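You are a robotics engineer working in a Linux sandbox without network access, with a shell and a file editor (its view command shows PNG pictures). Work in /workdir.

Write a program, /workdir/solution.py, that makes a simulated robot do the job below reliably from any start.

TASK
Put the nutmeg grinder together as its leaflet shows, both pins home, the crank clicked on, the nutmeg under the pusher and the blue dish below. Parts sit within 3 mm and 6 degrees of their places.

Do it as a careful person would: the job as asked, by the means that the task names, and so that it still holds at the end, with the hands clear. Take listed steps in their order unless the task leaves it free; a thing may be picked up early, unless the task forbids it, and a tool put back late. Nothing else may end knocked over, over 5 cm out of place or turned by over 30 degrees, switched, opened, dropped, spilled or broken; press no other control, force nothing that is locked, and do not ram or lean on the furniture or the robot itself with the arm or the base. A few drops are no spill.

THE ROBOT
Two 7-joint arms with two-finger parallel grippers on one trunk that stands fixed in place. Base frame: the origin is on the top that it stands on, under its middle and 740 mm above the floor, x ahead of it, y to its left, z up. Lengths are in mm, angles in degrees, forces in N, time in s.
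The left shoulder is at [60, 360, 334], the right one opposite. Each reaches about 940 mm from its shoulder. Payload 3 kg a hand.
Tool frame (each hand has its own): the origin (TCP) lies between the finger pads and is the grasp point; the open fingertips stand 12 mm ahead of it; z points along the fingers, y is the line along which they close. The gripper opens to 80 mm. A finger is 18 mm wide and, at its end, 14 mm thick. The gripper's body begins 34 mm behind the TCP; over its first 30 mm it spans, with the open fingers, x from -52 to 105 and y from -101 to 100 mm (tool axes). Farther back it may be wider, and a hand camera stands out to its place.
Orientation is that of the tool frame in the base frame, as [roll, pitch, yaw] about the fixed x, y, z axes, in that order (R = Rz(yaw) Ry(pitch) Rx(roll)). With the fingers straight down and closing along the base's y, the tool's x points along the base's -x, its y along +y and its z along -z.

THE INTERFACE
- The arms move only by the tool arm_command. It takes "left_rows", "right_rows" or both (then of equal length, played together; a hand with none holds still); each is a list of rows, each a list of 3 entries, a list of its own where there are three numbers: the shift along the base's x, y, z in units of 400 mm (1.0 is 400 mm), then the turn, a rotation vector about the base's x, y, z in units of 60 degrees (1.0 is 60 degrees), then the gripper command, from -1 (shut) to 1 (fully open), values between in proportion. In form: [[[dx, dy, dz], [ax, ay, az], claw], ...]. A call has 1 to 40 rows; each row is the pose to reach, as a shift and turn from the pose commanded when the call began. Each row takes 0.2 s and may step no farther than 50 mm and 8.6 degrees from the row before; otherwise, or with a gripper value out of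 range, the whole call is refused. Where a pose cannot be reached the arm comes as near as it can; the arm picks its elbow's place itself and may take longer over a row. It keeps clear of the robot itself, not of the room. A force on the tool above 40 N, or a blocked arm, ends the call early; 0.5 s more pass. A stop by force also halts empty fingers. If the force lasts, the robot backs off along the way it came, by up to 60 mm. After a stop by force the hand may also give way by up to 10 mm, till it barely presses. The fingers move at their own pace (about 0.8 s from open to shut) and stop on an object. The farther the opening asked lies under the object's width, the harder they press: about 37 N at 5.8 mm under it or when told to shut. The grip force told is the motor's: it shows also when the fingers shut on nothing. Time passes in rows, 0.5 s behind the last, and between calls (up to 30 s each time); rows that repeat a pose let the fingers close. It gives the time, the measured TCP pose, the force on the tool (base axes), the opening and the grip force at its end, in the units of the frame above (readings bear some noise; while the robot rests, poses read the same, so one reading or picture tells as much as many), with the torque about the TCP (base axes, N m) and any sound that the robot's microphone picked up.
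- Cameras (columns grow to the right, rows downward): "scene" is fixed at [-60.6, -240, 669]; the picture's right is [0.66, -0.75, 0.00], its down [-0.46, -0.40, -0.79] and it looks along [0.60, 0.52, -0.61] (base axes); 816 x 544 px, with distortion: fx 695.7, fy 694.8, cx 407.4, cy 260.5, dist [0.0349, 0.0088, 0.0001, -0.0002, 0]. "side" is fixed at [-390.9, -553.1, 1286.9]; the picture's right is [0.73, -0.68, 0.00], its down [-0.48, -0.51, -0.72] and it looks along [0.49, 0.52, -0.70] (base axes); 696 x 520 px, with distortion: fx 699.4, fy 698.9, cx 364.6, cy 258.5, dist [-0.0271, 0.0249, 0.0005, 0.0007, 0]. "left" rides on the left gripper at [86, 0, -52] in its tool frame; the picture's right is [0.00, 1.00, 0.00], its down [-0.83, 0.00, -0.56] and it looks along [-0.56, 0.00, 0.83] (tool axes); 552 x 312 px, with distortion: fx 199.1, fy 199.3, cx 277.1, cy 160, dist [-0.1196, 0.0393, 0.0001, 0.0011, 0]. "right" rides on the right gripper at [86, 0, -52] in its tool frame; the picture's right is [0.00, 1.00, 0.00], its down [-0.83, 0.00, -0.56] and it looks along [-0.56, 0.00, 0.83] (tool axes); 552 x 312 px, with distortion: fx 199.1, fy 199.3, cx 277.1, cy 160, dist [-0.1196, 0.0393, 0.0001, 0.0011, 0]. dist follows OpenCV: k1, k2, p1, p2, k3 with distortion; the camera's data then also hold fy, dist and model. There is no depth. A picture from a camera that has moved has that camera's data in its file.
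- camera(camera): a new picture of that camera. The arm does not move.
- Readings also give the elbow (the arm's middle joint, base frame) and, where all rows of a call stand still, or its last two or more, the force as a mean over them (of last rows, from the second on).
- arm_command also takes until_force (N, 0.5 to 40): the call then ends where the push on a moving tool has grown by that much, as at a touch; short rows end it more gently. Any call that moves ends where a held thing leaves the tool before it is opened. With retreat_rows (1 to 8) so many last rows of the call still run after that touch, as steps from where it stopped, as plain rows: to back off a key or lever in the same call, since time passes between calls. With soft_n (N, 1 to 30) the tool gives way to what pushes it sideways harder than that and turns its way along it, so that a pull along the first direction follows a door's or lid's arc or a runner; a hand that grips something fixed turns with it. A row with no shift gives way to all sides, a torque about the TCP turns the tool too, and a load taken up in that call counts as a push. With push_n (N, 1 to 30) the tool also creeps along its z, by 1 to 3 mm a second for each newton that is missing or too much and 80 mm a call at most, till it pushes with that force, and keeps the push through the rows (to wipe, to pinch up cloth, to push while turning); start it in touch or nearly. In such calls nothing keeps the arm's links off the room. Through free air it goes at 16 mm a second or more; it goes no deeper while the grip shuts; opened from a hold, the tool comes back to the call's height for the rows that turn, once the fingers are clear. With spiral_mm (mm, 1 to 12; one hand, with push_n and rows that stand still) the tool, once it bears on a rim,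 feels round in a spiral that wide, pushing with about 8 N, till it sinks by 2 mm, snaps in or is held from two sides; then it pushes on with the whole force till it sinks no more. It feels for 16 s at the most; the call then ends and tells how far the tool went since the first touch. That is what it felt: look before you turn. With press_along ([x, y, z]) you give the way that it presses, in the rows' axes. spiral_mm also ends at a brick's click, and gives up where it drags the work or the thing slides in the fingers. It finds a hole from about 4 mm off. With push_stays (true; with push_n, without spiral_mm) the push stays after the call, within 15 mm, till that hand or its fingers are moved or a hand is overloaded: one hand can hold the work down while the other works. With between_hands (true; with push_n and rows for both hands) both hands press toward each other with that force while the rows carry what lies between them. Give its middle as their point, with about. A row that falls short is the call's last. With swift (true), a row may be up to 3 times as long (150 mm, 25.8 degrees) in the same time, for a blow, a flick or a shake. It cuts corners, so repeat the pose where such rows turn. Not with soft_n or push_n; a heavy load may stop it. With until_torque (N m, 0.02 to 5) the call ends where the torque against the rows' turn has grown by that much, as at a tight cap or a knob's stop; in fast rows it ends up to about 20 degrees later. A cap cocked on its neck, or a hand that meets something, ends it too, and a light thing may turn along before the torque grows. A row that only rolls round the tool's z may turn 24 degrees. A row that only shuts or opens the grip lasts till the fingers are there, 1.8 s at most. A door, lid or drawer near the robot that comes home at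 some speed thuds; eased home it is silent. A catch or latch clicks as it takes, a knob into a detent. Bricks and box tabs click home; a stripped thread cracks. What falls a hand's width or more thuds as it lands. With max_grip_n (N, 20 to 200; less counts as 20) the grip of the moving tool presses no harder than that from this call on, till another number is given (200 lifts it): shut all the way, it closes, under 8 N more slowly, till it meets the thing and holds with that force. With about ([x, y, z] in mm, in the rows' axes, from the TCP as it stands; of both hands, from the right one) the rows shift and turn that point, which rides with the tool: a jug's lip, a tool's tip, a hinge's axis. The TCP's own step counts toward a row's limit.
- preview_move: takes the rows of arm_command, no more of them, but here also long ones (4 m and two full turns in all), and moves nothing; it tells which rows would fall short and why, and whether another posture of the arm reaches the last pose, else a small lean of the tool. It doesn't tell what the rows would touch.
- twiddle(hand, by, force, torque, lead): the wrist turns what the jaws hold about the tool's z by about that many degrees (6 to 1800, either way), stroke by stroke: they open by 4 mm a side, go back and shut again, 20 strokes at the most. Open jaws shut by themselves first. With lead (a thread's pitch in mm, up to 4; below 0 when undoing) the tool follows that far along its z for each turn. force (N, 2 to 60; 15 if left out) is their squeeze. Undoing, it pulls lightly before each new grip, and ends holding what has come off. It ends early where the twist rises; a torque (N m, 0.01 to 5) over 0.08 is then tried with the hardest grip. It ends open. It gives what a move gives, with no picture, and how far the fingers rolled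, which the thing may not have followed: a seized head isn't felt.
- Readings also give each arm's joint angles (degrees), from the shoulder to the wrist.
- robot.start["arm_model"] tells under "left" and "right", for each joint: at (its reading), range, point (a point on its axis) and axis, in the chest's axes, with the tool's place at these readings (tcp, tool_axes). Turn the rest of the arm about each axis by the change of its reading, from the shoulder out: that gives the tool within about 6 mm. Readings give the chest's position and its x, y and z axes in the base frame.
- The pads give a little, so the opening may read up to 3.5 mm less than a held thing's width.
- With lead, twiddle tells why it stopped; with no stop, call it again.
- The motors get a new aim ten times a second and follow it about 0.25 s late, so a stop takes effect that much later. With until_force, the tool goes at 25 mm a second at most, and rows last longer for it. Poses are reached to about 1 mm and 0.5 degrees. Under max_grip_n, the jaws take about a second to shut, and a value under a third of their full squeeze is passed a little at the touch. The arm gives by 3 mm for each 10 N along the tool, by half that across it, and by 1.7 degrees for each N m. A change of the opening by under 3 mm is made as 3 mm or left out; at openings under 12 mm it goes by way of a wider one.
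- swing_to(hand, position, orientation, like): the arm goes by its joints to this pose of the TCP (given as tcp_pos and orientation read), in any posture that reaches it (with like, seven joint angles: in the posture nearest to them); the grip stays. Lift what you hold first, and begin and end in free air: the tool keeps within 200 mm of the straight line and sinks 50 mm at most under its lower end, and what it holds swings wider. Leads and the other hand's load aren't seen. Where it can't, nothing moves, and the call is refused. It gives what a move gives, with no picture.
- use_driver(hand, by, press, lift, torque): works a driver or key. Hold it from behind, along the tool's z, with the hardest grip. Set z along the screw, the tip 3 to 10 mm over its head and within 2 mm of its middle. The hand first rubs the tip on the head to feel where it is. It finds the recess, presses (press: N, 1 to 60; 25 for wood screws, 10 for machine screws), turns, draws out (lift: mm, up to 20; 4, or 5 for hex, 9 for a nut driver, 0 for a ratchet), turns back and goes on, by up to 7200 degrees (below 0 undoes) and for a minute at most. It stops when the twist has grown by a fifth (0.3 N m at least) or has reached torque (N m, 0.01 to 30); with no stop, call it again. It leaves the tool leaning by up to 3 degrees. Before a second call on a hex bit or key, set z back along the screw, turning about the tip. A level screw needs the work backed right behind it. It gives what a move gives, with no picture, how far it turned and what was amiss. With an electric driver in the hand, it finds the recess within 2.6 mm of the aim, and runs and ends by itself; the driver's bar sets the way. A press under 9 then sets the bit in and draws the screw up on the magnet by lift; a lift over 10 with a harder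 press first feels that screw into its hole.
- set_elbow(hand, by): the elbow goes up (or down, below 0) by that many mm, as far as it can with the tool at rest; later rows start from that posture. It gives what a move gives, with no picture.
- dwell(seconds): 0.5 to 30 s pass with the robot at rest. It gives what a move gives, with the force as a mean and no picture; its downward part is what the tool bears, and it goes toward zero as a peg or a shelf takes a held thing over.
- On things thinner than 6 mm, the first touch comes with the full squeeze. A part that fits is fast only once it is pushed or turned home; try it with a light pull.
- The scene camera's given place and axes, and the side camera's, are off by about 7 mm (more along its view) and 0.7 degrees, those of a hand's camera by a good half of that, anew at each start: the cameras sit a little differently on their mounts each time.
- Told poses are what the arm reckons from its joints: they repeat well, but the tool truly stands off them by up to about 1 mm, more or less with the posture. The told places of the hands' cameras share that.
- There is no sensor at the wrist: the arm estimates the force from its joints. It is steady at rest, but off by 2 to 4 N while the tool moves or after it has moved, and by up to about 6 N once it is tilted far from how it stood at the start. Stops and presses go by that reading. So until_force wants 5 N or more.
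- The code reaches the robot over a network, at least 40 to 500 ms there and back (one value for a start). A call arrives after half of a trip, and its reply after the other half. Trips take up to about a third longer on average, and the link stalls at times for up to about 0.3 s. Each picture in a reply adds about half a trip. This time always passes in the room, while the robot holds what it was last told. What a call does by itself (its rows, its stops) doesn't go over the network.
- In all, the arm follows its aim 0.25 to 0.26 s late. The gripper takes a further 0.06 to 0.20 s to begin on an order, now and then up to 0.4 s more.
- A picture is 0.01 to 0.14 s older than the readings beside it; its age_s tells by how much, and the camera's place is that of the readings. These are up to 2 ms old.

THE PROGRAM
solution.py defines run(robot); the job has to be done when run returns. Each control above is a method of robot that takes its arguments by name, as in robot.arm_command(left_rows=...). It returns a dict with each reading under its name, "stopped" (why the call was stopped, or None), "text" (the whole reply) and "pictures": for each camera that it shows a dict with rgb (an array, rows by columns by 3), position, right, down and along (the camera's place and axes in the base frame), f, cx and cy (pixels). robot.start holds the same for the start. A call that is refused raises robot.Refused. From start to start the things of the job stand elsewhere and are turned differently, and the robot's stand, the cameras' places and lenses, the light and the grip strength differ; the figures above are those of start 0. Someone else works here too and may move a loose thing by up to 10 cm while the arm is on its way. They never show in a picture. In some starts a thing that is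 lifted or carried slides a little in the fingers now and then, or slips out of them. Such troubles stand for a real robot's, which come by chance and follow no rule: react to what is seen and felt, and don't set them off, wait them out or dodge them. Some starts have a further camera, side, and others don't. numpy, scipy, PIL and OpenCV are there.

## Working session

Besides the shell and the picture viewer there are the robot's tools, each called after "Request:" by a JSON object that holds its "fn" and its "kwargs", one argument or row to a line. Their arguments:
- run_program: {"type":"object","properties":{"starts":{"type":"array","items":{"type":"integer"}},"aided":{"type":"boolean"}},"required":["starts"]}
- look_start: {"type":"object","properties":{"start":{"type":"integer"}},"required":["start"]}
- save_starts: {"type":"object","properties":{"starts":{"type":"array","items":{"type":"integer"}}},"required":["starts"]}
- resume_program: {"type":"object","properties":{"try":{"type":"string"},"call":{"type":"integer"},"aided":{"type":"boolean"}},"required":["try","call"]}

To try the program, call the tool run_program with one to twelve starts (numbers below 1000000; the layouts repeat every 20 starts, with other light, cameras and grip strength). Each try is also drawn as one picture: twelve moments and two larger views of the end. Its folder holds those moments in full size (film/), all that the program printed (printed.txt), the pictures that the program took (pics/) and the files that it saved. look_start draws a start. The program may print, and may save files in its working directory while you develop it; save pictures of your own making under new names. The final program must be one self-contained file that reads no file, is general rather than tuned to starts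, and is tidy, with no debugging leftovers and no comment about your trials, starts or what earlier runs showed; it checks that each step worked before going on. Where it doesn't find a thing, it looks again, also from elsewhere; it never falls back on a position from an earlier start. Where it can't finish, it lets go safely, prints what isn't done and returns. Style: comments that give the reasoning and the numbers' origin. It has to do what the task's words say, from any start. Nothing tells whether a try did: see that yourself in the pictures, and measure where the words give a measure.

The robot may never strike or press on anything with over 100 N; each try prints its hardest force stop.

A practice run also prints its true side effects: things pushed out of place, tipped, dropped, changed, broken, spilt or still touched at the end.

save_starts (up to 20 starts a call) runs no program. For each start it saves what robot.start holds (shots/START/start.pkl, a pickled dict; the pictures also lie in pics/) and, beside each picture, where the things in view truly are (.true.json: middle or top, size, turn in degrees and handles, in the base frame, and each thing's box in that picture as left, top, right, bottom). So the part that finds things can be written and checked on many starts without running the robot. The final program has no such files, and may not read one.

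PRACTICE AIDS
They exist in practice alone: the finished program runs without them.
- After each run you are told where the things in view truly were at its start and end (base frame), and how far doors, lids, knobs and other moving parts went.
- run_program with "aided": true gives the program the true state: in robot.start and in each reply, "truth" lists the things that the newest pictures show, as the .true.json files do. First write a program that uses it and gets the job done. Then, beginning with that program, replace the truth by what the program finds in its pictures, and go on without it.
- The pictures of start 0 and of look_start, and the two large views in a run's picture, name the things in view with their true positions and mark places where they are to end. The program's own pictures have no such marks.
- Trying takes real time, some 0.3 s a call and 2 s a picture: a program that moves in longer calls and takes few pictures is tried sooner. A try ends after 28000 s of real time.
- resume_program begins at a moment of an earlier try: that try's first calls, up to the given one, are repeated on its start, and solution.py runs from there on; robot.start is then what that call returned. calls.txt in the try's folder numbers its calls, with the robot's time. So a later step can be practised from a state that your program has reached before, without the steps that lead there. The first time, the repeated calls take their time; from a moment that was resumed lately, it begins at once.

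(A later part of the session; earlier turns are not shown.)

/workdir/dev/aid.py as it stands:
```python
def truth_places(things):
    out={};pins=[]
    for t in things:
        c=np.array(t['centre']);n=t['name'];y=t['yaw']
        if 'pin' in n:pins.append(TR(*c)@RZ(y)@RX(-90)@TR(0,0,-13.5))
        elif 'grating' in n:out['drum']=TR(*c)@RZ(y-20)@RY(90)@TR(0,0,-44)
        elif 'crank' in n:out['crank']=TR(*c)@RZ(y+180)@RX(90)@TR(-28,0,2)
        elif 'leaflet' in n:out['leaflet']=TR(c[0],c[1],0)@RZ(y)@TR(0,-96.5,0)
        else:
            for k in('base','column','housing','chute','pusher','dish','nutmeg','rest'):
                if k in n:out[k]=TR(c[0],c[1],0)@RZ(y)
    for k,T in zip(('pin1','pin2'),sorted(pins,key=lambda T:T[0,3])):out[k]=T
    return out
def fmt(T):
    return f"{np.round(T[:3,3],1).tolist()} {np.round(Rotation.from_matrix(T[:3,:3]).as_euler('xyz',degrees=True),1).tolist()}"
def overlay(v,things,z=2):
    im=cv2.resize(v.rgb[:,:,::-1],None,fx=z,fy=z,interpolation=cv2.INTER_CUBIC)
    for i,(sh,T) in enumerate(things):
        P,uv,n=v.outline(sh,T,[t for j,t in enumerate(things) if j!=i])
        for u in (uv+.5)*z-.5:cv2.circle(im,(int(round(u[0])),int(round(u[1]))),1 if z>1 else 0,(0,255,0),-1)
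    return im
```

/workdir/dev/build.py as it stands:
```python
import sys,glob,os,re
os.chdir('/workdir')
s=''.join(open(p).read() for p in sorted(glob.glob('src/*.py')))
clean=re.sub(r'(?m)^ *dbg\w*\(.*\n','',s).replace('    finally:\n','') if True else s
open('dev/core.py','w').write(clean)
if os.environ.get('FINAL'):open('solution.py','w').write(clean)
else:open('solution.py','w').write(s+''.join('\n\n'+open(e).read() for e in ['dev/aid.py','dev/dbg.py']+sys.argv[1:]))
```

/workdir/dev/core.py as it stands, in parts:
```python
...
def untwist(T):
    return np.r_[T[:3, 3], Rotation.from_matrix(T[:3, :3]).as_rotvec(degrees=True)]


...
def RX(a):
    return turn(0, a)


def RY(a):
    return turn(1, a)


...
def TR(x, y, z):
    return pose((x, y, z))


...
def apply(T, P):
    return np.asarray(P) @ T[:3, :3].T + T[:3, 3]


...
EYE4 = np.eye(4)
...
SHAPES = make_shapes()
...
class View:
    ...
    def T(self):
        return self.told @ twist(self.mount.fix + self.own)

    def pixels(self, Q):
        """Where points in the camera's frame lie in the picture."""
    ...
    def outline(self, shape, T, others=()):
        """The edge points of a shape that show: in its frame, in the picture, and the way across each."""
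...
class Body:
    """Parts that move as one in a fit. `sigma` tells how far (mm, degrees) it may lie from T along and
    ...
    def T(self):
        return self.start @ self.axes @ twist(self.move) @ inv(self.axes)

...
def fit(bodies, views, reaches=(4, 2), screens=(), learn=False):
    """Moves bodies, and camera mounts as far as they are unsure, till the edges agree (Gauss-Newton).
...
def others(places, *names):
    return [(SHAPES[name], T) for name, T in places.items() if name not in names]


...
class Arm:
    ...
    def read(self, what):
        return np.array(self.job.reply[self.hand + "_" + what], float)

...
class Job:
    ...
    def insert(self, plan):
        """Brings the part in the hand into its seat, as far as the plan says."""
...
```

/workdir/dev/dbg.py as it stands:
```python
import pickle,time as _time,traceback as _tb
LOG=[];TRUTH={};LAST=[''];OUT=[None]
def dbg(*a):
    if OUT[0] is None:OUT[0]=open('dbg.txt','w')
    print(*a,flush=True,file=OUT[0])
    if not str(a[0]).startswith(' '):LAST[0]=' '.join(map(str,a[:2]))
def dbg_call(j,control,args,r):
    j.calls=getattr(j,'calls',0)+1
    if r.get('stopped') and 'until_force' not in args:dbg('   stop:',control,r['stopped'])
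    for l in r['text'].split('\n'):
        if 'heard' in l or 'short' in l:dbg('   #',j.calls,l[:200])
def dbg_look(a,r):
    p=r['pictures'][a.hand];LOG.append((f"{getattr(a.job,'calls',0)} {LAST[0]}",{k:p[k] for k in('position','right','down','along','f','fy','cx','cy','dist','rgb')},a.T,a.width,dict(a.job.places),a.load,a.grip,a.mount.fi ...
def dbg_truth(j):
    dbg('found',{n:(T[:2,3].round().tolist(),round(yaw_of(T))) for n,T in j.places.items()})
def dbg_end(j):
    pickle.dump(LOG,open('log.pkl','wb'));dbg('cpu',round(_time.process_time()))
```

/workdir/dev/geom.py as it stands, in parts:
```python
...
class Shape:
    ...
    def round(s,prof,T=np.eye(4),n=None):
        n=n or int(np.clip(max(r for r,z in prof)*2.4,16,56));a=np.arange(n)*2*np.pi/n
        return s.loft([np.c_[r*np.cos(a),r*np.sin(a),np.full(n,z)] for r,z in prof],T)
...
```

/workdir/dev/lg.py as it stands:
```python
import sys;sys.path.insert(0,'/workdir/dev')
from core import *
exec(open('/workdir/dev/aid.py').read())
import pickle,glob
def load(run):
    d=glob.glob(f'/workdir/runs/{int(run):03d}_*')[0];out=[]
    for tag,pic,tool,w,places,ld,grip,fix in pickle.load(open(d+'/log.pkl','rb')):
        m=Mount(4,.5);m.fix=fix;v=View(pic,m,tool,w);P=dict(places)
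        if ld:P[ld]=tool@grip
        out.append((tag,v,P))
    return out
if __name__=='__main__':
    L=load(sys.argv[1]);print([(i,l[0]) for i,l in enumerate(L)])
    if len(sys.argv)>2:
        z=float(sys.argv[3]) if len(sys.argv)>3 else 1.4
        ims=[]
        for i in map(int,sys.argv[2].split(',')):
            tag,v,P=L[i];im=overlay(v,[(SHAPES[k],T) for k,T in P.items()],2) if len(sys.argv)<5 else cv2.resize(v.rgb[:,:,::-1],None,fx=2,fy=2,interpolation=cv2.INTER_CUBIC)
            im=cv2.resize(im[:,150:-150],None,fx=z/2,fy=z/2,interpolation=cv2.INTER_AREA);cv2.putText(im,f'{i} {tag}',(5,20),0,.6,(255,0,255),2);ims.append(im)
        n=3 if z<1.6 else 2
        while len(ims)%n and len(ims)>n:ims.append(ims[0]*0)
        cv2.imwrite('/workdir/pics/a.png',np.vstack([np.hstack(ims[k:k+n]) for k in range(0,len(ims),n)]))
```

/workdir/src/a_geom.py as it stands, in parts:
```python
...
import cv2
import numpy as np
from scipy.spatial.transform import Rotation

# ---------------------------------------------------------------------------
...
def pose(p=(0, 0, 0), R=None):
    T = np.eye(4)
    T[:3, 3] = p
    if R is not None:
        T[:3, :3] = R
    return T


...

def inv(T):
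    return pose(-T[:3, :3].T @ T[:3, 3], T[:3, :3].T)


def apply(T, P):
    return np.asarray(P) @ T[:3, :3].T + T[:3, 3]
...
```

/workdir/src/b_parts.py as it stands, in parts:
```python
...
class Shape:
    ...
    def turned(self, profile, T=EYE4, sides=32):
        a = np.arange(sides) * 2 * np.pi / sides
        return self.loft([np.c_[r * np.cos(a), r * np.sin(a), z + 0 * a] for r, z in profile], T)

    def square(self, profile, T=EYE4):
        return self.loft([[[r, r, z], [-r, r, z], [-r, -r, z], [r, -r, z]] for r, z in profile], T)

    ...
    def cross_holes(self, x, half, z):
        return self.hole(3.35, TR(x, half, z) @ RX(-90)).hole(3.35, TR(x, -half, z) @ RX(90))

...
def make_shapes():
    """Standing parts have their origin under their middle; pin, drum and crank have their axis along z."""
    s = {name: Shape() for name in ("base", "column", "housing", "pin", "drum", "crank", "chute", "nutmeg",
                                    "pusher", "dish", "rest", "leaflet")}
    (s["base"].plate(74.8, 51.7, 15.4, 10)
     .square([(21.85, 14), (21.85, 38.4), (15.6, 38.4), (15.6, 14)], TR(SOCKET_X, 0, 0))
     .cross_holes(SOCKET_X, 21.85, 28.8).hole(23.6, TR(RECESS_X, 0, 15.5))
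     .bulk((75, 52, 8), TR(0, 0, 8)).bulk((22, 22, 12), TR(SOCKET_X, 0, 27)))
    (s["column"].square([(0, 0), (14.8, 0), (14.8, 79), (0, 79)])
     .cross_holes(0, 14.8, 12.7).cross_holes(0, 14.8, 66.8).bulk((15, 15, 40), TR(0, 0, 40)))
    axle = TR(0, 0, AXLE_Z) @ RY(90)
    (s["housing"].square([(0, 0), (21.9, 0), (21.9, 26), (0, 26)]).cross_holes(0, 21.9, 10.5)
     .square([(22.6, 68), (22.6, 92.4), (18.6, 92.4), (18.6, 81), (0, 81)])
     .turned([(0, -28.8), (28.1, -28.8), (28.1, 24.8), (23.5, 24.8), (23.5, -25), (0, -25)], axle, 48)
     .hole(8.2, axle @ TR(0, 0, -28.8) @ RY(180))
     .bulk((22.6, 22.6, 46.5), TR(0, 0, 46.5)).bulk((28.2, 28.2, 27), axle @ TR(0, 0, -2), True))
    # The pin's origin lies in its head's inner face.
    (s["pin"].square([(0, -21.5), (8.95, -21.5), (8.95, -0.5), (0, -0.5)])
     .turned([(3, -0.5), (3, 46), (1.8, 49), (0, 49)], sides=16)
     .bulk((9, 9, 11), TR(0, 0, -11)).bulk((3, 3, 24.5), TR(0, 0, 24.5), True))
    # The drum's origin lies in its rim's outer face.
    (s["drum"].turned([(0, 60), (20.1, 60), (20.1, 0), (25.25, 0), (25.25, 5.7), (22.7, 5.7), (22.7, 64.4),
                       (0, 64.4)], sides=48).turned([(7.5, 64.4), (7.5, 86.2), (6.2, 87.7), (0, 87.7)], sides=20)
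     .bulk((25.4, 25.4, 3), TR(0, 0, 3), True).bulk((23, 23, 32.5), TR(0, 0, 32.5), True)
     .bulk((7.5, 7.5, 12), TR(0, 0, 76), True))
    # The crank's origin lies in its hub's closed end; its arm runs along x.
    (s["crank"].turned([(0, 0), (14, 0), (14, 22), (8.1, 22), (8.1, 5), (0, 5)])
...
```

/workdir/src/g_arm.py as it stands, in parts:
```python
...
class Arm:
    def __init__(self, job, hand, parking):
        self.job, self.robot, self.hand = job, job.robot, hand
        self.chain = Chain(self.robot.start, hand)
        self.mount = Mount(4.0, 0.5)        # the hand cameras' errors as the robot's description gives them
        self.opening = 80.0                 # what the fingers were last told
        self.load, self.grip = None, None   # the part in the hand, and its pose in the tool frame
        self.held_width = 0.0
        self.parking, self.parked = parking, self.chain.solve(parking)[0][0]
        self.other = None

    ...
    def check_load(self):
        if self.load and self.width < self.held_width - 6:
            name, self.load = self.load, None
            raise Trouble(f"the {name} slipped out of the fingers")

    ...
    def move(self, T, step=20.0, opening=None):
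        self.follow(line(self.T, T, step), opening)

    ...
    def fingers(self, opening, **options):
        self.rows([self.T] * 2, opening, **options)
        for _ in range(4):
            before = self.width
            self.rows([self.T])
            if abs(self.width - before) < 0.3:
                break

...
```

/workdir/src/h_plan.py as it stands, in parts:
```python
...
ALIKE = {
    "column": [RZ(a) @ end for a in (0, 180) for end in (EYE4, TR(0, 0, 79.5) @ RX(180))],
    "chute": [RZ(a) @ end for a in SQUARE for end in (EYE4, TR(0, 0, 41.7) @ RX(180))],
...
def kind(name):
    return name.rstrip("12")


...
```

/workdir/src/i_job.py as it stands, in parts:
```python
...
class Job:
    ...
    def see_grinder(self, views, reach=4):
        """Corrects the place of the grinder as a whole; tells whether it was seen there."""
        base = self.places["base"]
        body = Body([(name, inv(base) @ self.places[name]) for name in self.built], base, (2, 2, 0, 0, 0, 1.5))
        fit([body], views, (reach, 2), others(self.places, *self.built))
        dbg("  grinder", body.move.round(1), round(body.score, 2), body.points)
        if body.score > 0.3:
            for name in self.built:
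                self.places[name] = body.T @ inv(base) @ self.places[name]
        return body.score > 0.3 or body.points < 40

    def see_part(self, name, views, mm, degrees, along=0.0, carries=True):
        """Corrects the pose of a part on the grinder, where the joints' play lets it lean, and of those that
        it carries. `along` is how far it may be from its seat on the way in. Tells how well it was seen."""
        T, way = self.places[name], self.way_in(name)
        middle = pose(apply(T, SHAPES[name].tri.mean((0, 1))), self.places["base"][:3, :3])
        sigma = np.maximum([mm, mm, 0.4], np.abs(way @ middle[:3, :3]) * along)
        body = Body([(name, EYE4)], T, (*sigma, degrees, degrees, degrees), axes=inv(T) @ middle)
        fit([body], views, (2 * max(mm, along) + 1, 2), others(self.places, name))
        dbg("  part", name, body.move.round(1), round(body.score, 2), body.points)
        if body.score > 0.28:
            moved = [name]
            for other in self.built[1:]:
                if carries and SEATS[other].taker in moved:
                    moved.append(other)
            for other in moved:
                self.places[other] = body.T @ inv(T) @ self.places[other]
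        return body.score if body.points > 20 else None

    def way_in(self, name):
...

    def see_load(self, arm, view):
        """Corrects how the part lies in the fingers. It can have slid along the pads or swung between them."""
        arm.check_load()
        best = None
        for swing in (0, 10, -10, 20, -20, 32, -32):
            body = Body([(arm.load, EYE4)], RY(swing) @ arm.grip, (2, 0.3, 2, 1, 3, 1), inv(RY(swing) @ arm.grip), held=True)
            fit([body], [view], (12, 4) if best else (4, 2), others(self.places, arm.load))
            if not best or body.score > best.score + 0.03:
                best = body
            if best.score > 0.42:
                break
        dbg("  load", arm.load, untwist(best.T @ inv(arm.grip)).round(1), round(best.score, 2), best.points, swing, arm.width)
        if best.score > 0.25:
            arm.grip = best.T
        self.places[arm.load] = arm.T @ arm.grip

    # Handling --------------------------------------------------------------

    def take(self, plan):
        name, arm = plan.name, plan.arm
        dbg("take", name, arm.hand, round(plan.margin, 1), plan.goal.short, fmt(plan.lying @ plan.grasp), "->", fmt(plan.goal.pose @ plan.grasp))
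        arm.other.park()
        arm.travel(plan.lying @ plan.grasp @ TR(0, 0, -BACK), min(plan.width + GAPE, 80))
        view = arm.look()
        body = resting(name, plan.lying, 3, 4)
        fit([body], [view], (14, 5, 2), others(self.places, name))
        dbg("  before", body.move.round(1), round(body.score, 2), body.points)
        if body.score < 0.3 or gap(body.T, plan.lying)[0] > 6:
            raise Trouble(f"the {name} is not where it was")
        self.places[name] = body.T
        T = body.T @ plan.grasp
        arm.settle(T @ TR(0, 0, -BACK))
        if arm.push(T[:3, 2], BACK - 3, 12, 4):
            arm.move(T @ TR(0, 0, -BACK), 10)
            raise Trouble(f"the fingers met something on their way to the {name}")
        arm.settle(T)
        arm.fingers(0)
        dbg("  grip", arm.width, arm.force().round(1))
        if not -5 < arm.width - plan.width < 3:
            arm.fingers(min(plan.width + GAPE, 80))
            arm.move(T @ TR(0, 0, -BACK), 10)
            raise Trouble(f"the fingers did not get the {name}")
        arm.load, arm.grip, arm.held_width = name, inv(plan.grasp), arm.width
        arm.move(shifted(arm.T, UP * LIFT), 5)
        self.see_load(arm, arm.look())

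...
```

```bash
cd /workdir; grep -v '^cal\|push -\|look' runs/030_start4/dbg.txt | tail -22; echo; grep -v '^cal\|push -' runs/030_start0/dbg.txt | tail -14; echo;  grep -v '^cal\|push -\|look\|  load\|  grinder\|  part' runs/030_start2/dbg.txt; tail -30 runs/030_start2/dbg.txt
```

```text
  push 2.8 0.5
  push 3.5 0.8
  push 4.8 0.6
  push 6.0 0.8
  push 6.3 3.1
  push 6.6 4.8
  push 6.7 6.5
  grinder [-0.1  1.4 -0.  -0.   0.  -0. ] 0.63 459
  part column [ 0.6  0.1 -0.   0.   0.   0.1] 0.61 22
  part housing [-0.4  0.3 -0.   0.4 -0.5 -0.4] 0.17 72
  part pin2 [0. 0. 0. 0. 0. 0.] 0.0 0
done pin2 [0. 0.] 364.1
take drum left 8.0 19 [578.6, 171.0, 40.0] [180.0, -40.0, -179.1] -> [419.2, 314.4, 123.1] [-178.6, -40.7, 174.5]
  before [ 0.3  0.  -0.  -0.  -0.   0. ] 0.64 171
  grip 44.6 [-0.9  0.8  0. ]
  load drum [-0.6  0.1  0.1  0.1 -0.2 -0.1] 0.58 127 0 44.6
  load drum [ 0.1  0.1  0.  -0.1  0.2  0.1] 0.62 127 0 44.6
  grinder [ 0.8 -0.8 -0.  -0.  -0.   0.6] 0.37 388
  part housing [ 0.4 -0.5 -0.  -0.1 -0.1  0.1] 0.15 178
  load drum [-0.   0.1  0.2 -0.   0.2 -0. ] 0.63 127 0 44.6
  grinder [-0.1 -0.1 -0.   0.  -0.   0. ] 0.27 383
cpu 26

  load pin1 [ 0.3  0.1  0.5 -0.2 -0.1  0.1] 0.45 83 0 17.3
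  [look 20 call 77 t 149]
  load pin1 [-0.3 -0.  -0.4  0.3  0.3 -0.3] 0.53 83 0 17.3
  grinder [ 0.3 -0.5  0.   0.   0.   0.2] 0.55 408
  [look 21 call 80 t 151]
  load pin1 [-0.3 -0.  -0.1 -0.  -0.1  0.1] 0.46 81 0 17.3
  grinder [-0.1 -0.1  0.   0.   0.  -0. ] 0.56 403
  [look 22 call 83 t 153]
  load pin1 [-0.2  0.   0.2  0.   0.1  0. ] 0.47 79 0 17.3
  grinder [ 0.1  0.   0.   0.   0.  -0. ] 0.57 407
  [look 23 call 86 t 155]
  load pin1 [ 1.2  0.1 -0.1 -0.2 10.1  0.2] 0.45 85 10 17.3
  grinder [ 0.1 -0.2  0.   0.   0.  -0. ] 0.56 400
cpu 24

found {'base': ([365.0, 346.0], 139), 'dish': ([619.0, 365.0], 0), 'chute': ([639.0, 117.0], 1), 'leaflet': ([452.0, 465.0], 0), 'rest': ([477.0, 175.0], 2), 'crank': ([267.0, 125.0], 91), 'housing': ([173.0, 229.0], -96), 'pin1': ([463.0, 147.0], 2), 'pin2': ([413.0, 145.0], 2), 'drum': ([581.0, 179.0], 0), 'column': ([199.0, 375.0], 1), 'pusher': ([690.0, 406.0], 23), 'nutmeg': ([171.0, 134.0], 0)}
take base left 1.9 0 [391.0, 324.0, 32.0] [180.0, -20.0, -131.4] -> [331.0, 345.9, 32.0] [-180.0, -20.0, 90.1]
  before [-0.4 -0.1  0.  -0.  -0.   0.1] 0.68 396
  grip 44.0 [-1.3  2.6 -0.8]
  down [364.7, 346.7, 1.0] [0.1, 0.0, 0.2] [ -1.6   0.4 -17.3]
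  stands [ 0.3  0.9  0.  -0.  -0.   0.1] 0.69
take column left 8.0 0 [199.1, 375.0, 70.0] [180.0, -60.0, -179.4] -> [331.3, 346.8, 86.0] [-180.0, -60.0, -179.8]
  before [ 0.1  0.3  0.  -0.   0.   0.1] 0.58 124
  grip 29.9 [-0.   0.7  0.2]
  peck 0 True -1.9 [-0.1  0.4] [1.3 0.  0.1]
done column [1.1 0.4] 159.5
take pin1 left 5.5 0 [464.0, 129.4, 27.0] [180.0, -50.0, 92.4] -> [331.7, 308.0, 37.0] [-180.0, -50.0, 90.0]
  before [-0.4  0.2 -0.  -0.   0.   0.8] 0.4 97
  grip 17.4 [-1.2  0.1 -1.6]
  peck 0 True 48.2 [-0.6 -0.4] [-0.9 -1.6 -2. ]
  peck 1 True 48.4 [ 0.6 -0.8] [ 0.5 -1.  -0.9]
  peck 2 True 48.4 [-0.6 -0.1] [ 0.  -1.  -0.9]
  peck 3 True 45.8 [0.  1.8] [ 0.  -1.7 -1.8]
  peck 4 True 48.5 [-0.7 -0.8] [-0.4 -0.7 -2.6]
  peck 5 True -0.7 [-0.1  2.6] [ 0.5 -2.4 -6.6]
  push 0.2 0.3
  push 0.4 2.7
  push 0.4 4.5
  push 0.3 7.5
done pin1 [0.9 0.7] 253.6
take housing right 8.0 0 [173.4, 229.3, 86.0] [-180.0, -10.0, 83.7] -> [331.7, 346.7, 159.2] [179.6, -10.2, 179.9]
  before [-0.5 -0.6  0.   0.  -0.   0.3] 0.54 294
  grip 44.9 [ 1.5 -0.8  1. ]
  peck 0 False -0.8 [ 0.4 -0.6] [0.7 0.1 3.5]
done housing [0.9 0.2] 319.2
take pin2 left 5.6 8 [414.0, 127.3, 27.0] [-180.0, -55.0, 92.3] -> [329.3, 299.9, 91.1] [-179.7, -54.7, 88.9]
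  before [ 1.1  1.2 -0.   0.  -0.  -1. ] 0.5 97
  grip 17.4 [-1.2 -0.4 -0.3]
  peck 0 True 6.7 [-0.5 -1. ] [-0.5 -0.6  2.9]
  peck 1 False 1.9 [ 1.  -1.2] [-2.6 -4.1  7.9]
  push 0.2 0.1
  push 1.5 1.0
  push 2.5 1.1
  push 2.9 3.5
  push 3.2 5.7
  push 3.4 7.3
done pin2 [0. 0.] 424.1
take drum left 8.0 19 [564.3, 178.0, 40.0] [-180.0, -45.0, -178.2] -> [375.9, 348.8, 125.1] [179.5, -45.2, -179.5]
  before [-0.  -0.  -0.   0.  -0.   0.1] 0.58 165
  grip 44.7 [-0.8  0.3 -1.4]
  peck 0 False 0.9 [ 0.1 -0.1] [ 1.4 -0.3 -1.9]
  push 1.2 -1.4
  push 3.4 -1.1
  push 5.3 -1.4
  push 7.9 -1.1
  push 9.5 0.1
  push 12.4 -0.2
  push 14.1 -0.4
  push 15.1 -1.0
  push 18.7 -0.8
  push 20.5 -1.1
done drum [0. 0.] 531.5
cpu 27
  push -28.0 -0.9
  push -24.9 -1.1
  push -23.3 -0.9
  push -20.1 -0.7
  push -18.5 -1.4
  push -16.4 -1.4
  push -14.6 -1.3
  push -12.3 -0.8
  push -9.7 0.1
  push -7.7 -0.2
  push -5.8 0.1
  push -3.7 0.0
  push -1.0 -0.7
  push 1.2 -1.4
  push 3.4 -1.1
  push 5.3 -1.4
  push 7.9 -1.1
  push 9.5 0.1
  push 12.4 -0.2
  push 14.1 -0.4
  push 15.1 -1.0
  push 18.7 -0.8
  push 20.5 -1.1
  [look 54 call 336 t 532]
  grinder [-0.4  1.1 -0.   0.   0.  -0.4] 0.4 385
  part column [0. 0. 0. 0. 0. 0.] 0.0 0
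  part housing [ 0.1 -0.1  0.   0.  -0.1  0. ] 0.08 164
  part drum [ 0.   0.1 -0.   0.   0.1  0. ] 0.1 27
done drum [0. 0.] 531.5
cpu 27
```

```bash
cd /workdir; sed -n '/take drum/,$p' runs/030_start2/dbg.txt | head -40; python3 dev/lg.py 30 2>&1 | tail -3; ls runs/030_start2 runs/030_start2/film
```

```text
take drum left 8.0 19 [564.3, 178.0, 40.0] [-180.0, -45.0, -178.2] -> [375.9, 348.8, 125.1] [179.5, -45.2, -179.5]
  [look 47 call 264 t 435]
  before [-0.  -0.  -0.   0.  -0.   0.1] 0.58 165
  grip 44.7 [-0.8  0.3 -1.4]
  [look 48 call 273 t 446]
  load drum [-0.4  0.2 -0.8 -0.3  0.5  0.2] 0.57 105 0 44.7
  [look 49 call 275 t 450]
  load drum [-0.   0.2  0.2 -0.  -0.1 -0. ] 0.58 111 0 44.7
  grinder [-0.8 -0.2  0.   0.  -0.  -0.2] 0.43 383
  part housing [ 0.4  0.7 -0.1  0.   0.2  0. ] 0.24 197
  [look 50 call 278 t 453]
  load drum [ 0.   0.1  0.   0.1  0.1 -0.1] 0.66 113 0 44.7
  grinder [-0.3 -0.1  0.   0.  -0.  -0.4] 0.42 395
  part housing [-1.2  0.   0.1 -0.1  0.6  0.1] 0.23 187
  [look 51 call 281 t 455]
  load drum [-0.   0.1 -0.1 -0.   0.1  0. ] 0.62 114 0 44.7
  grinder [-0.6 -0.7 -0.   0.   0.  -0.6] 0.36 396
  part housing [-1.1  0.   0.2  0.1 -0.1 -0.2] 0.23 190
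  [look 52 call 284 t 458]
  load drum [-0.1 -0.   0.2  0.1 -0.  -0. ] 0.64 114 0 44.7
  grinder [ 0.2 -0.5 -0.   0.   0.  -0.1] 0.32 379
  part housing [-1.3  0.4  0.   0.1  0.3  0. ] 0.23 198
  peck 0 False 0.9 [ 0.1 -0.1] [ 1.4 -0.3 -1.9]
  [look 53 call 293 t 475]
  grinder [ 0.5  0.3 -0.   0.  -0.   1.4] 0.34 492
  part column [0. 0. 0. 0. 0. 0.] 0.0 0
  part housing [ 1.1 -1.1  0.2  0.8 -0.3 -0.3] 0.32 268
  part drum [ 1.  -0.2 -0.  -0.1 -0.  -0. ] 0.16 25
  push -55.2 0.0
  push -53.6 0.5
  push -51.3 0.8
  push -49.4 1.1
  push -46.5 0.8
  push -45.4 0.5
  push -42.3 0.6
  push -40.0 0.1
  push -37.8 -0.3
  push -35.9 -0.8
  push -34.1 -1.3
  push -31.9 -1.9
[(0, '5 '), (1, '7 '), (2, '9 '), (3, '11 '), (4, '13 '), (5, '15 '), (6, '17 cal [array([ 1.01,  1.46, -1.53,  0.23,  0.02, -0.15]), array([0., 0., 0., 0., 0., 0.])]'), (7, '19 cal [array([ 1.01,  1.46, -1.53,  0.23,  0.02, -0.15]), array([0., 0., 0., 0., 0., 0.])]'), (8, '23 cal [array([ 1.12,  1.34, -1.55,  0.23, -0.01, -0.16]), array([0., 0., 0., 0., 0., 0.])]'), (9, '26 cal [array([ 1.14,  1.36, -1.57,  0.23, -0.02, -0.15]), array([ 1.73, -1.22,  4.  ,  0.24,  0.19, -0.29])]'), (10, '31 cal [array([ 1.19,  1.31, -1.59,  0.23, -0.03, -0.16]), array([ 1.11, -1.76,  3.9 ,  0.06,  0.23, -0.32])]'), (11, '36 take column'), (12, '44 take column'), (13, '46 take column'), (14, '49 take column'), (15, '52 take column'), (16, '55 take column'), (17, '64 take column'), (18, '67 take pin1'), (19, '76 take pin1'), (20, '78 take pin1'), (21, '81 take pin1'), (22, '84 take pin1'), (23, '86 take pin1'), (24, '95 take pin1'), (25, '113 take pin1'), (26, '118 take housing'), (27, '128 take housing'), (28, '132 take housing'), (29, '135 take housing'), (30, '138 take housing'), (31, '141 take housing'), (32, '150 take housing'),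 (33, '155 take pin2'), (34, '164 take pin2'), (35, '166 take pin2'), (36, '169 take pin2'), (37, '172 take pin2'), (38, '175 take pin2'), (39, '178 take pin2'), (40, '187 take pin2'), (41, '219 take pin2'), (42, '222 take drum'), (43, '231 take drum'), (44, '233 take drum'), (45, '236 take drum')]
runs/030_start2:
calls.txt
dbg.txt
film
film.png
log.pkl
pics
printed.txt
solution.py

runs/030_start2/film:
00_0s.png
01_28s.png
02_69s.png
03_93s.png
04_125s.png
05_156s.png
06_194s.png
07_242s.png
08_309s.png
09_364s.png
10_453s.png
11_532s.png
```

View /workdir/runs/030_start2/film.png

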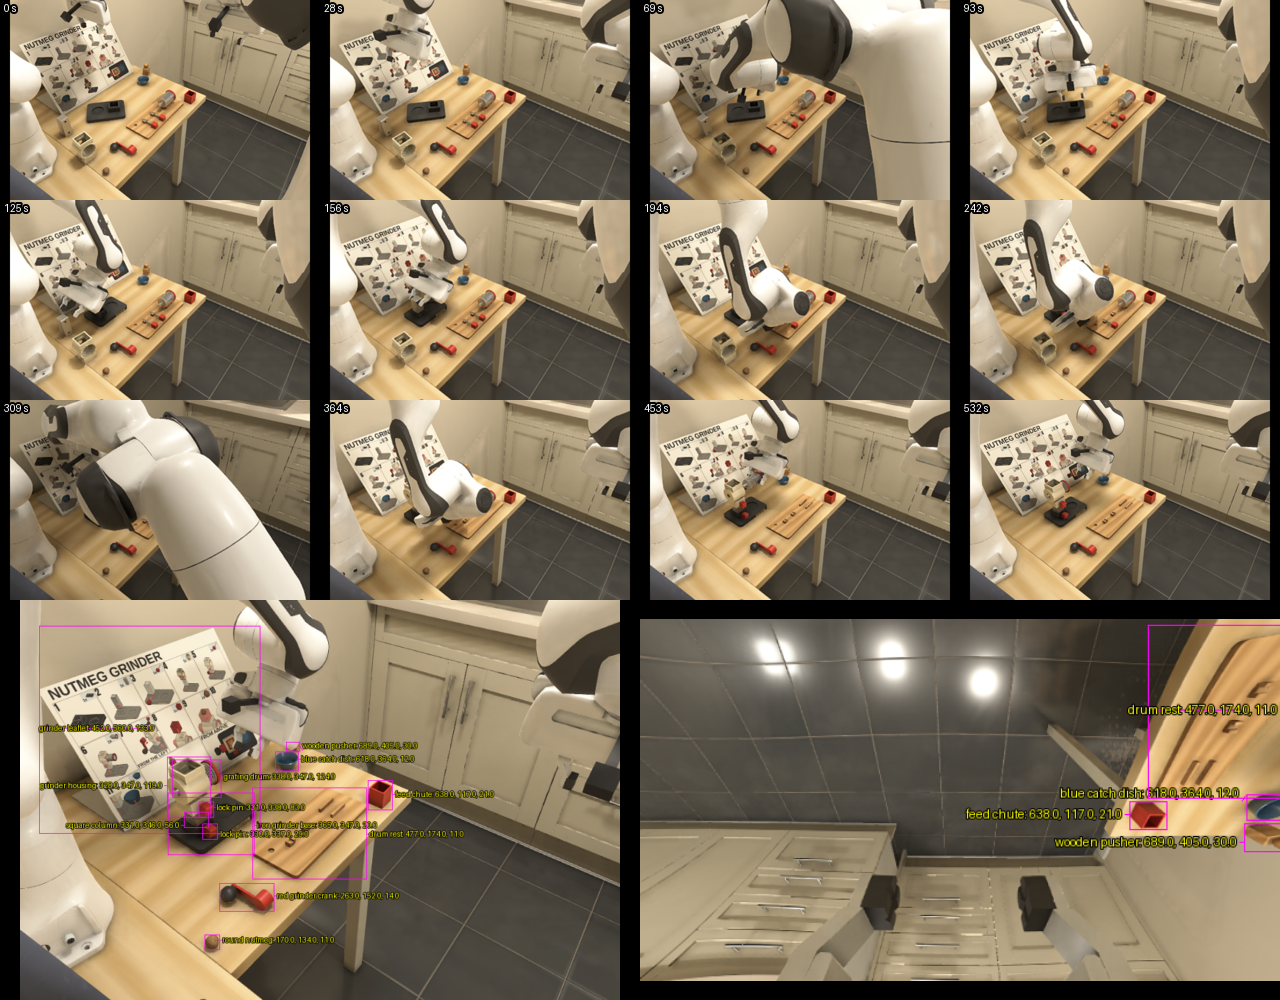

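```bash
cd /workdir; python3 - <<'E'
p='src/a_geom.py';s=open(p).read()
s=s.replace('''def inv(T):
    return pose(-T[:3, :3].T @ T[:3, 3], T[:3, :3].T)


''','')
s=s.replace("import numpy as np\n","import numpy as np\nfrom numpy.linalg import inv\n")
open(p,'w').write(s)
p='dev/lg.py';s=open(p).read()
s=s.replace("d=glob.glob(f'/workdir/runs/{int(run):03d}_*')[0]","r=str(run).split('_');d=glob.glob(f'/workdir/runs/{int(r[0]):03d}_'+('start'+r[1] if r[1:] else '*'))[0]")
s=s.replace("L=load(sys.argv[1]);print([(i,l[0]) for i,l in enumerate(L)])\n    if len(sys.argv)>2:","L=load(sys.argv[1])\n    if len(sys.argv)<3:print([(i,l[0][:20]) for i,l in enumerate(L)])\n    else:")
open(p,'w').write(s)
E
python3 dev/build.py; sed -n '/take pin1/,/done pin1/p' runs/030_start2/dbg.txt | grep -v push; python3 dev/lg.py 30_2 22,24,25,26 2
```

```text
take pin1 left 5.5 0 [464.0, 129.4, 27.0] [180.0, -50.0, 92.4] -> [331.7, 308.0, 37.0] [-180.0, -50.0, 90.0]
  [look 22 call 84 t 165]
  before [-0.4  0.2 -0.  -0.   0.   0.8] 0.4 97
  grip 17.4 [-1.2  0.1 -1.6]
  [look 23 call 93 t 176]
  load pin1 [-1.   0.2  0.8 -0.6 -0.6  0. ] 0.46 69 0 17.4
  [look 24 call 95 t 180]
  load pin1 [-0.4  0.1  0.5 -0.   0.3 -0.3] 0.57 68 0 17.4
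  grinder [-0.3 -0.4  0.   0.  -0.   0.2] 0.69 435
  [look 25 call 98 t 182]
  load pin1 [-0.6  0.1  0.1 -0.1  0.2 -0.2] 0.55 69 0 17.4
  grinder [-0.3 -0.2  0.   0.  -0.  -0. ] 0.66 433
  [look 26 call 101 t 185]
  load pin1 [-0.4  0.1  0.2 -0.2  0.3 -0.1] 0.58 68 0 17.4
  grinder [ 0.2 -0.   0.   0.  -0.   0. ] 0.65 432
  [look 27 call 104 t 187]
  load pin1 [-0.1  0.1  0.2 -0.   0.3 -0.2] 0.6 69 0 17.4
  grinder [ 0.   0.1  0.   0.  -0.   0. ] 0.65 434
  peck 0 True 48.2 [-0.6 -0.4] [-0.9 -1.6 -2. ]
  [look 28 call 111 t 194]
  load pin1 [-0.1  0.   0.1  0.   0.4 -0.1] 0.62 69 0 17.4
  grinder [-0.   0.1  0.   0.  -0.  -0.1] 0.63 439
  peck 1 True 48.4 [ 0.6 -0.8] [ 0.5 -1.  -0.9]
  peck 2 True 48.4 [-0.6 -0.1] [ 0.  -1.  -0.9]
  peck 3 True 45.8 [0.  1.8] [ 0.  -1.7 -1.8]
  peck 4 True 48.5 [-0.7 -0.8] [-0.4 -0.7 -2.6]
  [look 29 call 129 t 215]
  load pin1 [ 0.   0.   0.2  0.   0.  -0.1] 0.59 69 0 17.4
  grinder [ 0.  -0.1  0.   0.  -0.   0.1] 0.65 444
  peck 5 True -0.7 [-0.1  2.6] [ 0.5 -2.4 -6.6]
  [look 30 call 138 t 232]
  grinder [-0.2  0.   0.   0.  -0.  -0.1] 0.59 449
  part column [-0.2  0.6 -0.3  1.1  0.2 -0.2] 0.65 112
  part pin1 [-0.1  1.3 -0.   0.9  0.4  0.1] 0.65 51
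  [look 31 call 156 t 254]
  grinder [ 0.3 -0.1  0.  -0.  -0.   0. ] 0.6 394
  part column [-0.1  0.2  0.  -0.4 -0.1 -0.2] 0.68 58
  part pin1 [ 0.1  0.9 -0.  -0.5  0.5 -0. ] 0.65 51
done pin1 [0.9 0.7] 253.6
```

View /workdir/pics/a.png

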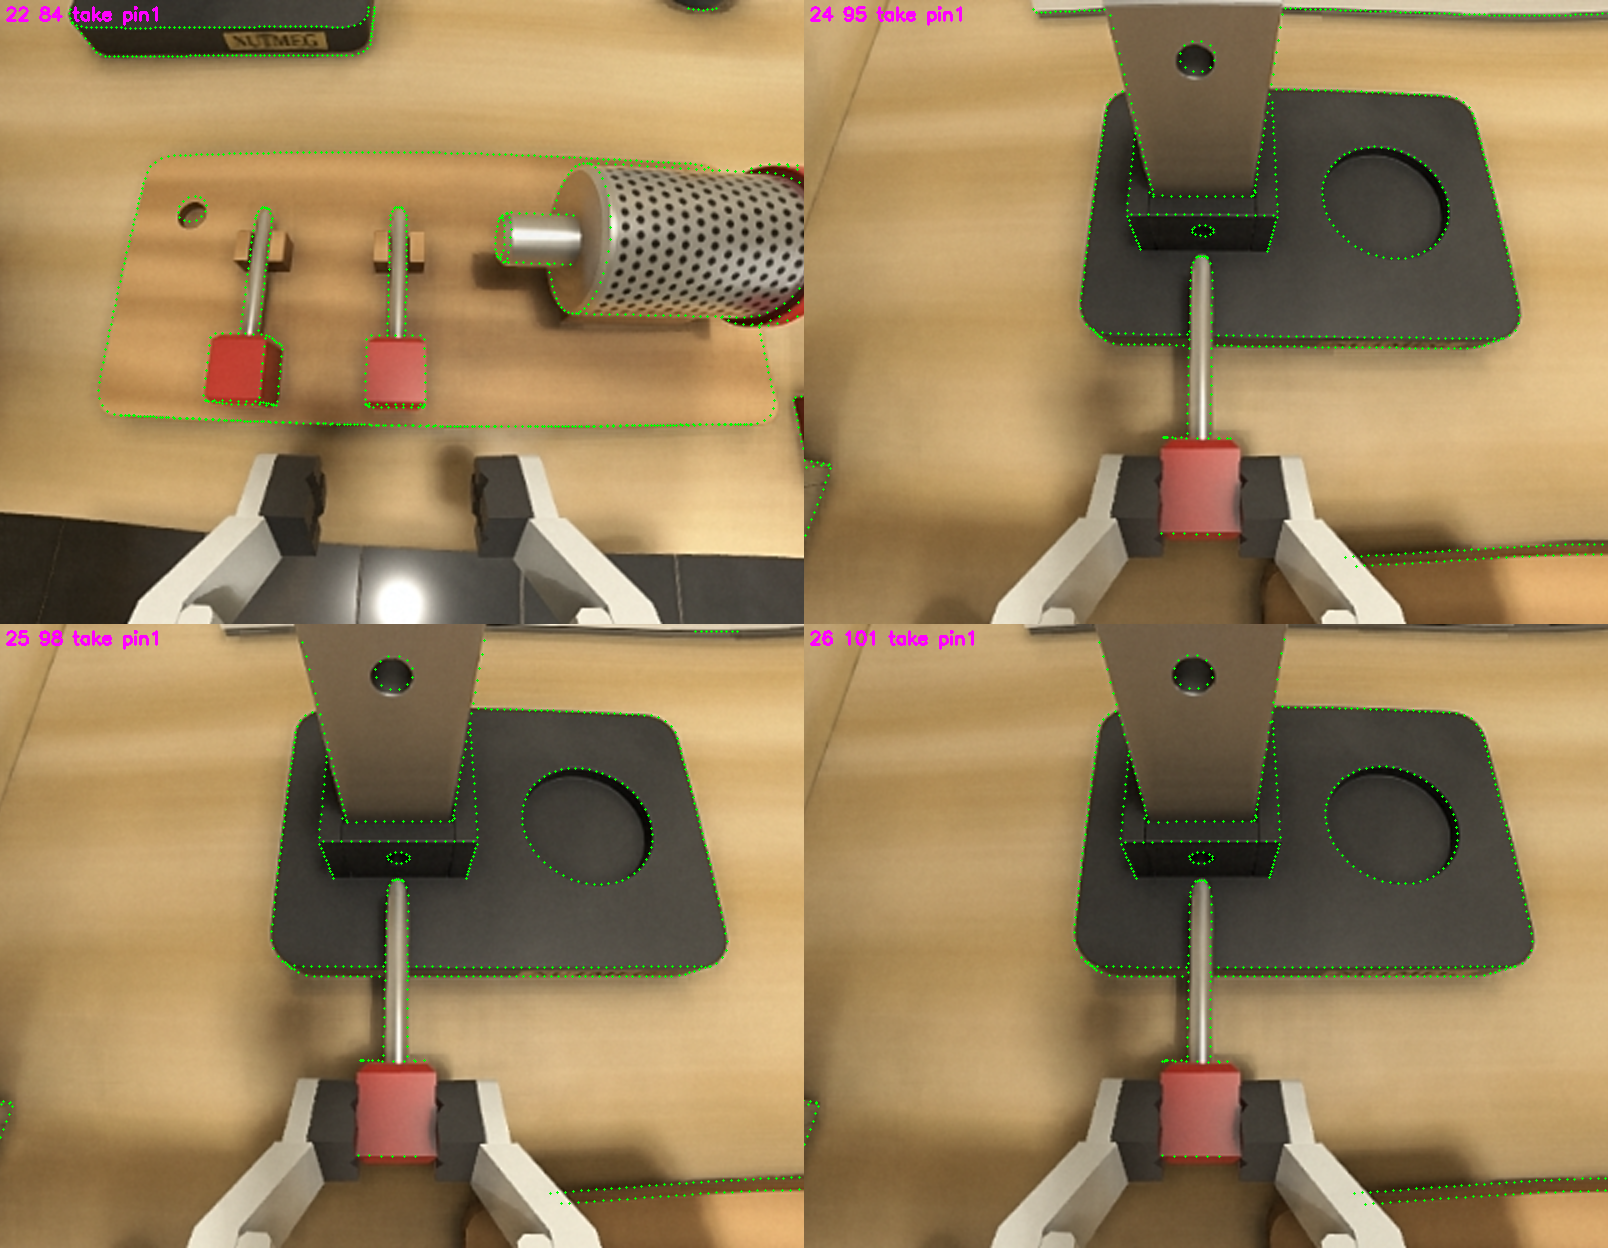

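```bash
cd /workdir; cat > dev/zoom.py <<'E'
# python3 dev/zoom.py RUN_START:i:name ... -> crops round a part, raw above, overlay below
import sys;sys.path.insert(0,'/workdir/dev')
from lg import *
cols=[];S=int(sys.argv[1])
for a in sys.argv[2:]:
    r,i,name=a.split(':');tag,v,P=load(r)[int(i)]
    uv=v.pixels(apply(inv(v.T)@P[name],SHAPES[name].tri.reshape(-1,3)));lo,hi=uv.min(0),uv.max(0);c=(lo+hi)/2;h=min(max(hi-lo)/2+10,150)
    z=S/(2*h);M=np.array([[z,0,S/2-z*c[0]],[0,z,S/2-z*c[1]]])
    raw=cv2.warpAffine(v.rgb[:,:,::-1].copy(),M,(S,S),flags=cv2.INTER_CUBIC);ov=raw.copy()
    for k,T in P.items():
        for u in v.outline(SHAPES[k],T,others(P,k))[1]:cv2.circle(ov,tuple(int(round(x)) for x in M@np.r_[u,1]),1,(0,255,0),-1)
    cv2.putText(raw,a,(5,18),0,.55,(255,0,255),2);cols.append(np.vstack([raw,ov]))
cv2.imwrite('/workdir/pics/a.png',np.hstack(cols))
E
python3 dev/zoom.py 400 30_2:23:pin1 30_2:31:pin1 30_2:17:column 30_2:49:drum
```

```text
(no output)
```

View /workdir/pics/a.png

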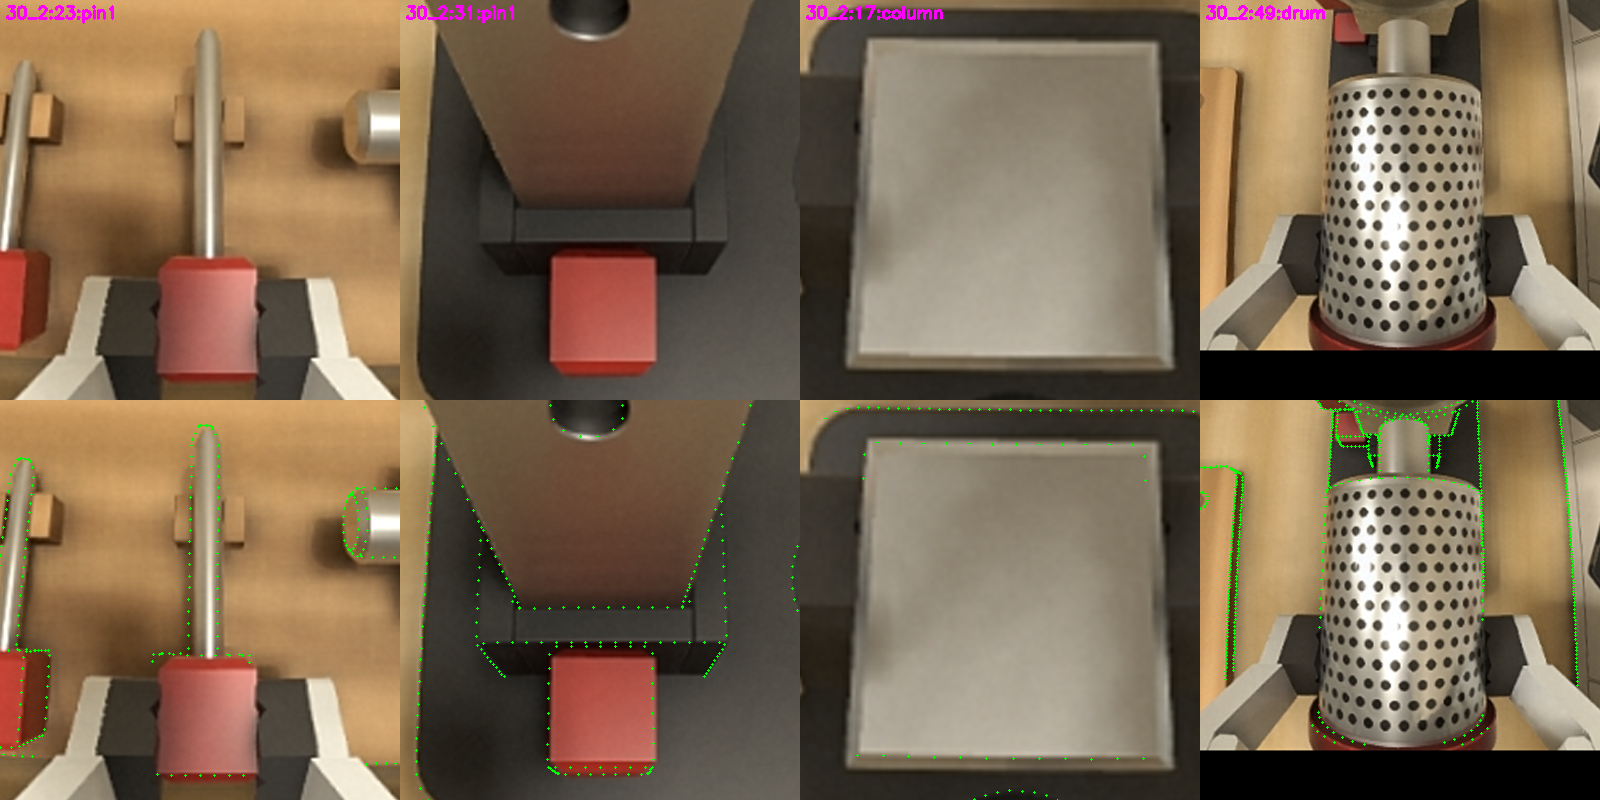

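```bash
cd /workdir; python3 - <<'E'
p='src/b_parts.py';s=open(p).read()
s=s.replace("square([(0, 0), (14.8, 0), (14.8, 79), (0, 79)])","square([(0, 0), (13.7, 0), (14.9, 1.3), (14.9, 78.5), (13.7, 79.8), (0, 79.8)])")
s=s.replace("cross_holes(0, 14.8, 12.7).cross_holes(0, 14.8, 66.8)","cross_holes(0, 14.9, 13).cross_holes(0, 14.9, 67)")
s=s.replace("square([(0, -21.5), (8.95, -21.5), (8.95, -0.5), (0, -0.5)])","square([(0, -22), (7.4, -22), (9, -20.4), (9, -1.6), (7.4, 0), (0, 0)])")
s=s.replace("turned([(3, -0.5), (3, 46), (1.8, 49), (0, 49)], sides=16)","turned([(3, 0), (3, 45.5), (1.3, 49), (0, 49)], sides=16)")
open(p,'w').write(s)
p='src/h_plan.py';s=open(p).read()
s=s.replace("TR(0, 0, 79.5) @ RX(180)","TR(0, 0, 80) @ RX(180)")
open(p,'w').write(s)
p='src/i_job.py';s=open(p).read()
a=s.index("    def see_load(");b=s.index("    # Handling")
s=s[:a]+'''    def see_load(self, arm, view):
        """Corrects how the part lies in the fingers. The hand's own camera hardly tells how far away it is,
        so each fit starts from the pose in which it was taken, and leaves that only where it has slid."""
        arm.check_load()

        def tried(swing, sigma, reaches):
            T = RY(swing) @ arm.taken
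            body = Body([(arm.load, EYE4)], T, sigma, inv(T), held=True)
            fit([body], [view], reaches, others(self.places, arm.load))
            return body

        firm = tried(0, (0.5, 0.3, 0.5, 0.5, 0.4, 0.5), (4, 2))
        loose = max((tried(swing, (3, 0.3, 3, 1, 4, 1), (12, 4)) for swing in (0, 10, -10, 20, -20)), key=lambda body: body.score)
        dbg("  load", arm.load, firm.move.round(1), round(firm.score, 2), firm.points, "loose", untwist(loose.T @ inv(arm.taken)).round(1), round(loose.score, 2), arm.width)
        arm.grip = firm.T
        if loose.score > firm.score + 0.1:
            arm.grip = arm.taken = loose.T
            dbg("  SLID")
        self.places[arm.load] = arm.T @ arm.grip
        dbg_held(arm)

'''+s[b:]
s=s.replace("arm.load, arm.grip, arm.held_width = name, inv(plan.grasp), arm.width","arm.load, arm.held_width = name, arm.width\n        arm.grip = arm.taken = inv(arm.T) @ body.T")
open(p,'w').write(s)
p='src/g_arm.py';s=open(p).read()
s=s.replace("        self.held_width = 0.0\n","        self.taken, self.held_width = None, 0.0     # that pose and the opening when it was gripped\n")
open(p,'w').write(s)
s=open('dev/dbg.py').read()
s=s.replace("def dbg_look(a,r):\n","def dbg_look(a,r):\n    TRUTH['now']=r.get('truth')\n")
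s+='''MID={'pin':(0,0,13.5),'column':(0,0,40),'housing':(-2,0,46.5),'drum':(0,0,44),'chute':(0,0,21),'nutmeg':(0,0,11),'pusher':(0,0,30),'dish':(0,0,12),'base':(0,0,20),'crank':(28,0,-2)}
def true_mid(name,near):
    key={'drum':'grating','base':'iron'}.get(kind(name),kind(name))
    c=[np.array(t['centre'],float) for t in (TRUTH.get('now') or []) if key in t['name']]
    return min(c,key=lambda p:np.linalg.norm(p-near)) if c else None
def dbg_held(a):
    mine=apply(a.T@a.grip,MID[kind(a.load)]);t=true_mid(a.load,mine)
    if t is not None:dbg('     truth-mine',(t-mine).round(1),'truth in tool',apply(inv(a.T),t).round(1))
def dbg_seen(j,name):
    mine=apply(j.places[name],MID[kind(name)]);t=true_mid(name,mine)
    if t is not None:dbg('     truth-mine',name,(t-mine).round(1))
'''
open('dev/dbg.py','w').write(s)
p='src/i_job.py';s=open(p).read()
s=s.replace("        return body.score if body.points > 20 else None\n","        dbg_seen(self, name)\n        return body.score if body.points > 20 else None\n")
s=s.replace("        return body.score > 0.3 or body.points < 40\n","        dbg_seen(self, 'base')\n        return body.score > 0.3 or body.points < 40\n")
open(p,'w').write(s)
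E
python3 dev/build.py; export OMP_NUM_THREADS=1 OPENBLAS_NUM_THREADS=1; cat dev/t7.py; python3 -c "
import json;print(json.load(open('shots/0/pics/000_scene.true.json')) if 0 else open(__import__('glob').glob('shots/0/**/*.true.json',recursive=True)[0]).read()[:600])"
```

```text
from t5 import *
import time
for s in map(int,sys.argv[1:]):
    V,P=survey(C[s][0]);t=time.time();known={};o=[]
    S=Slices(V,(100,-30),(800,700),3.5)
    for n in('base','dish','chute'):
        T=find(n,S,known)
        if T is not None:known[n]=T
    B=[resting(n,T,4,4) for n,T in known.items()];fit(B,V,(6,3),learn=True);known={n:b.T for n,b in zip(known,B)}
    o.append(f'{len(B)} dfix {np.abs(V[0].mount.fix-C[s][1]).round(1)}')
    S=Slices(V,(100,-30),(800,700),1.5)
    for n in LYING:
        if n not in known:
            T=find(n,S,known)
            if T is None:o.append(n+' NONE');continue
            known[n]=T
    for n,T in known.items():
        m=min([n] if 'pin' not in n else['pin1','pin2'],key=lambda m:gap(T,P[m])[0]);per=180 if n=='column' else LYING[n][0][1]
        d=gap(T,P[m])[0];y=wrap(yaw_of(T@inv(P[m])),per)
        if d>(4 if n=="housing" else 2.5) or abs(y)>2.5:o.append(f'{n} {d:.1f} {y:.0f}')
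    sc=others(known,'column');o.append(f"holes {hole_contrast(known['column'],V,sc):.2f} {hole_contrast(known['column']@RZ(90),V,sc):.2f}")
    print(s,round(time.time()-t),' | '.join(o))
{"time_s": 0.0, "things": [{"name": "iron grinder base", "centre": [438.0, 352.0, 20.0], "size": [150.0, 104.0, 39.0], "yaw": 0.0, "tilt": 0, "foot_top_z": [0.0, 39.0], "box": [326, 256, 394, 308]}, {"name": "square column", "centre": [305.0, 348.0, 40.0], "size": [30.0, 30.0, 80.0], "yaw": 3.0, "tilt": 0, "foot_top_z": [0.0, 80.0], "box": [311, 282, 330, 317]}, {"name": "lock pin", "centre": [385.0, 148.0, 19.0], "size": [18.0, 18.0, 71.0], "yaw": 11.0, "tilt": 90, "foot_top_z": [10.0, 28.0], "box": [390, 328, 417, 348]}, {"name": "grinder housing", "centre": [184.0, 179.0, 47.0], "size": [54
```

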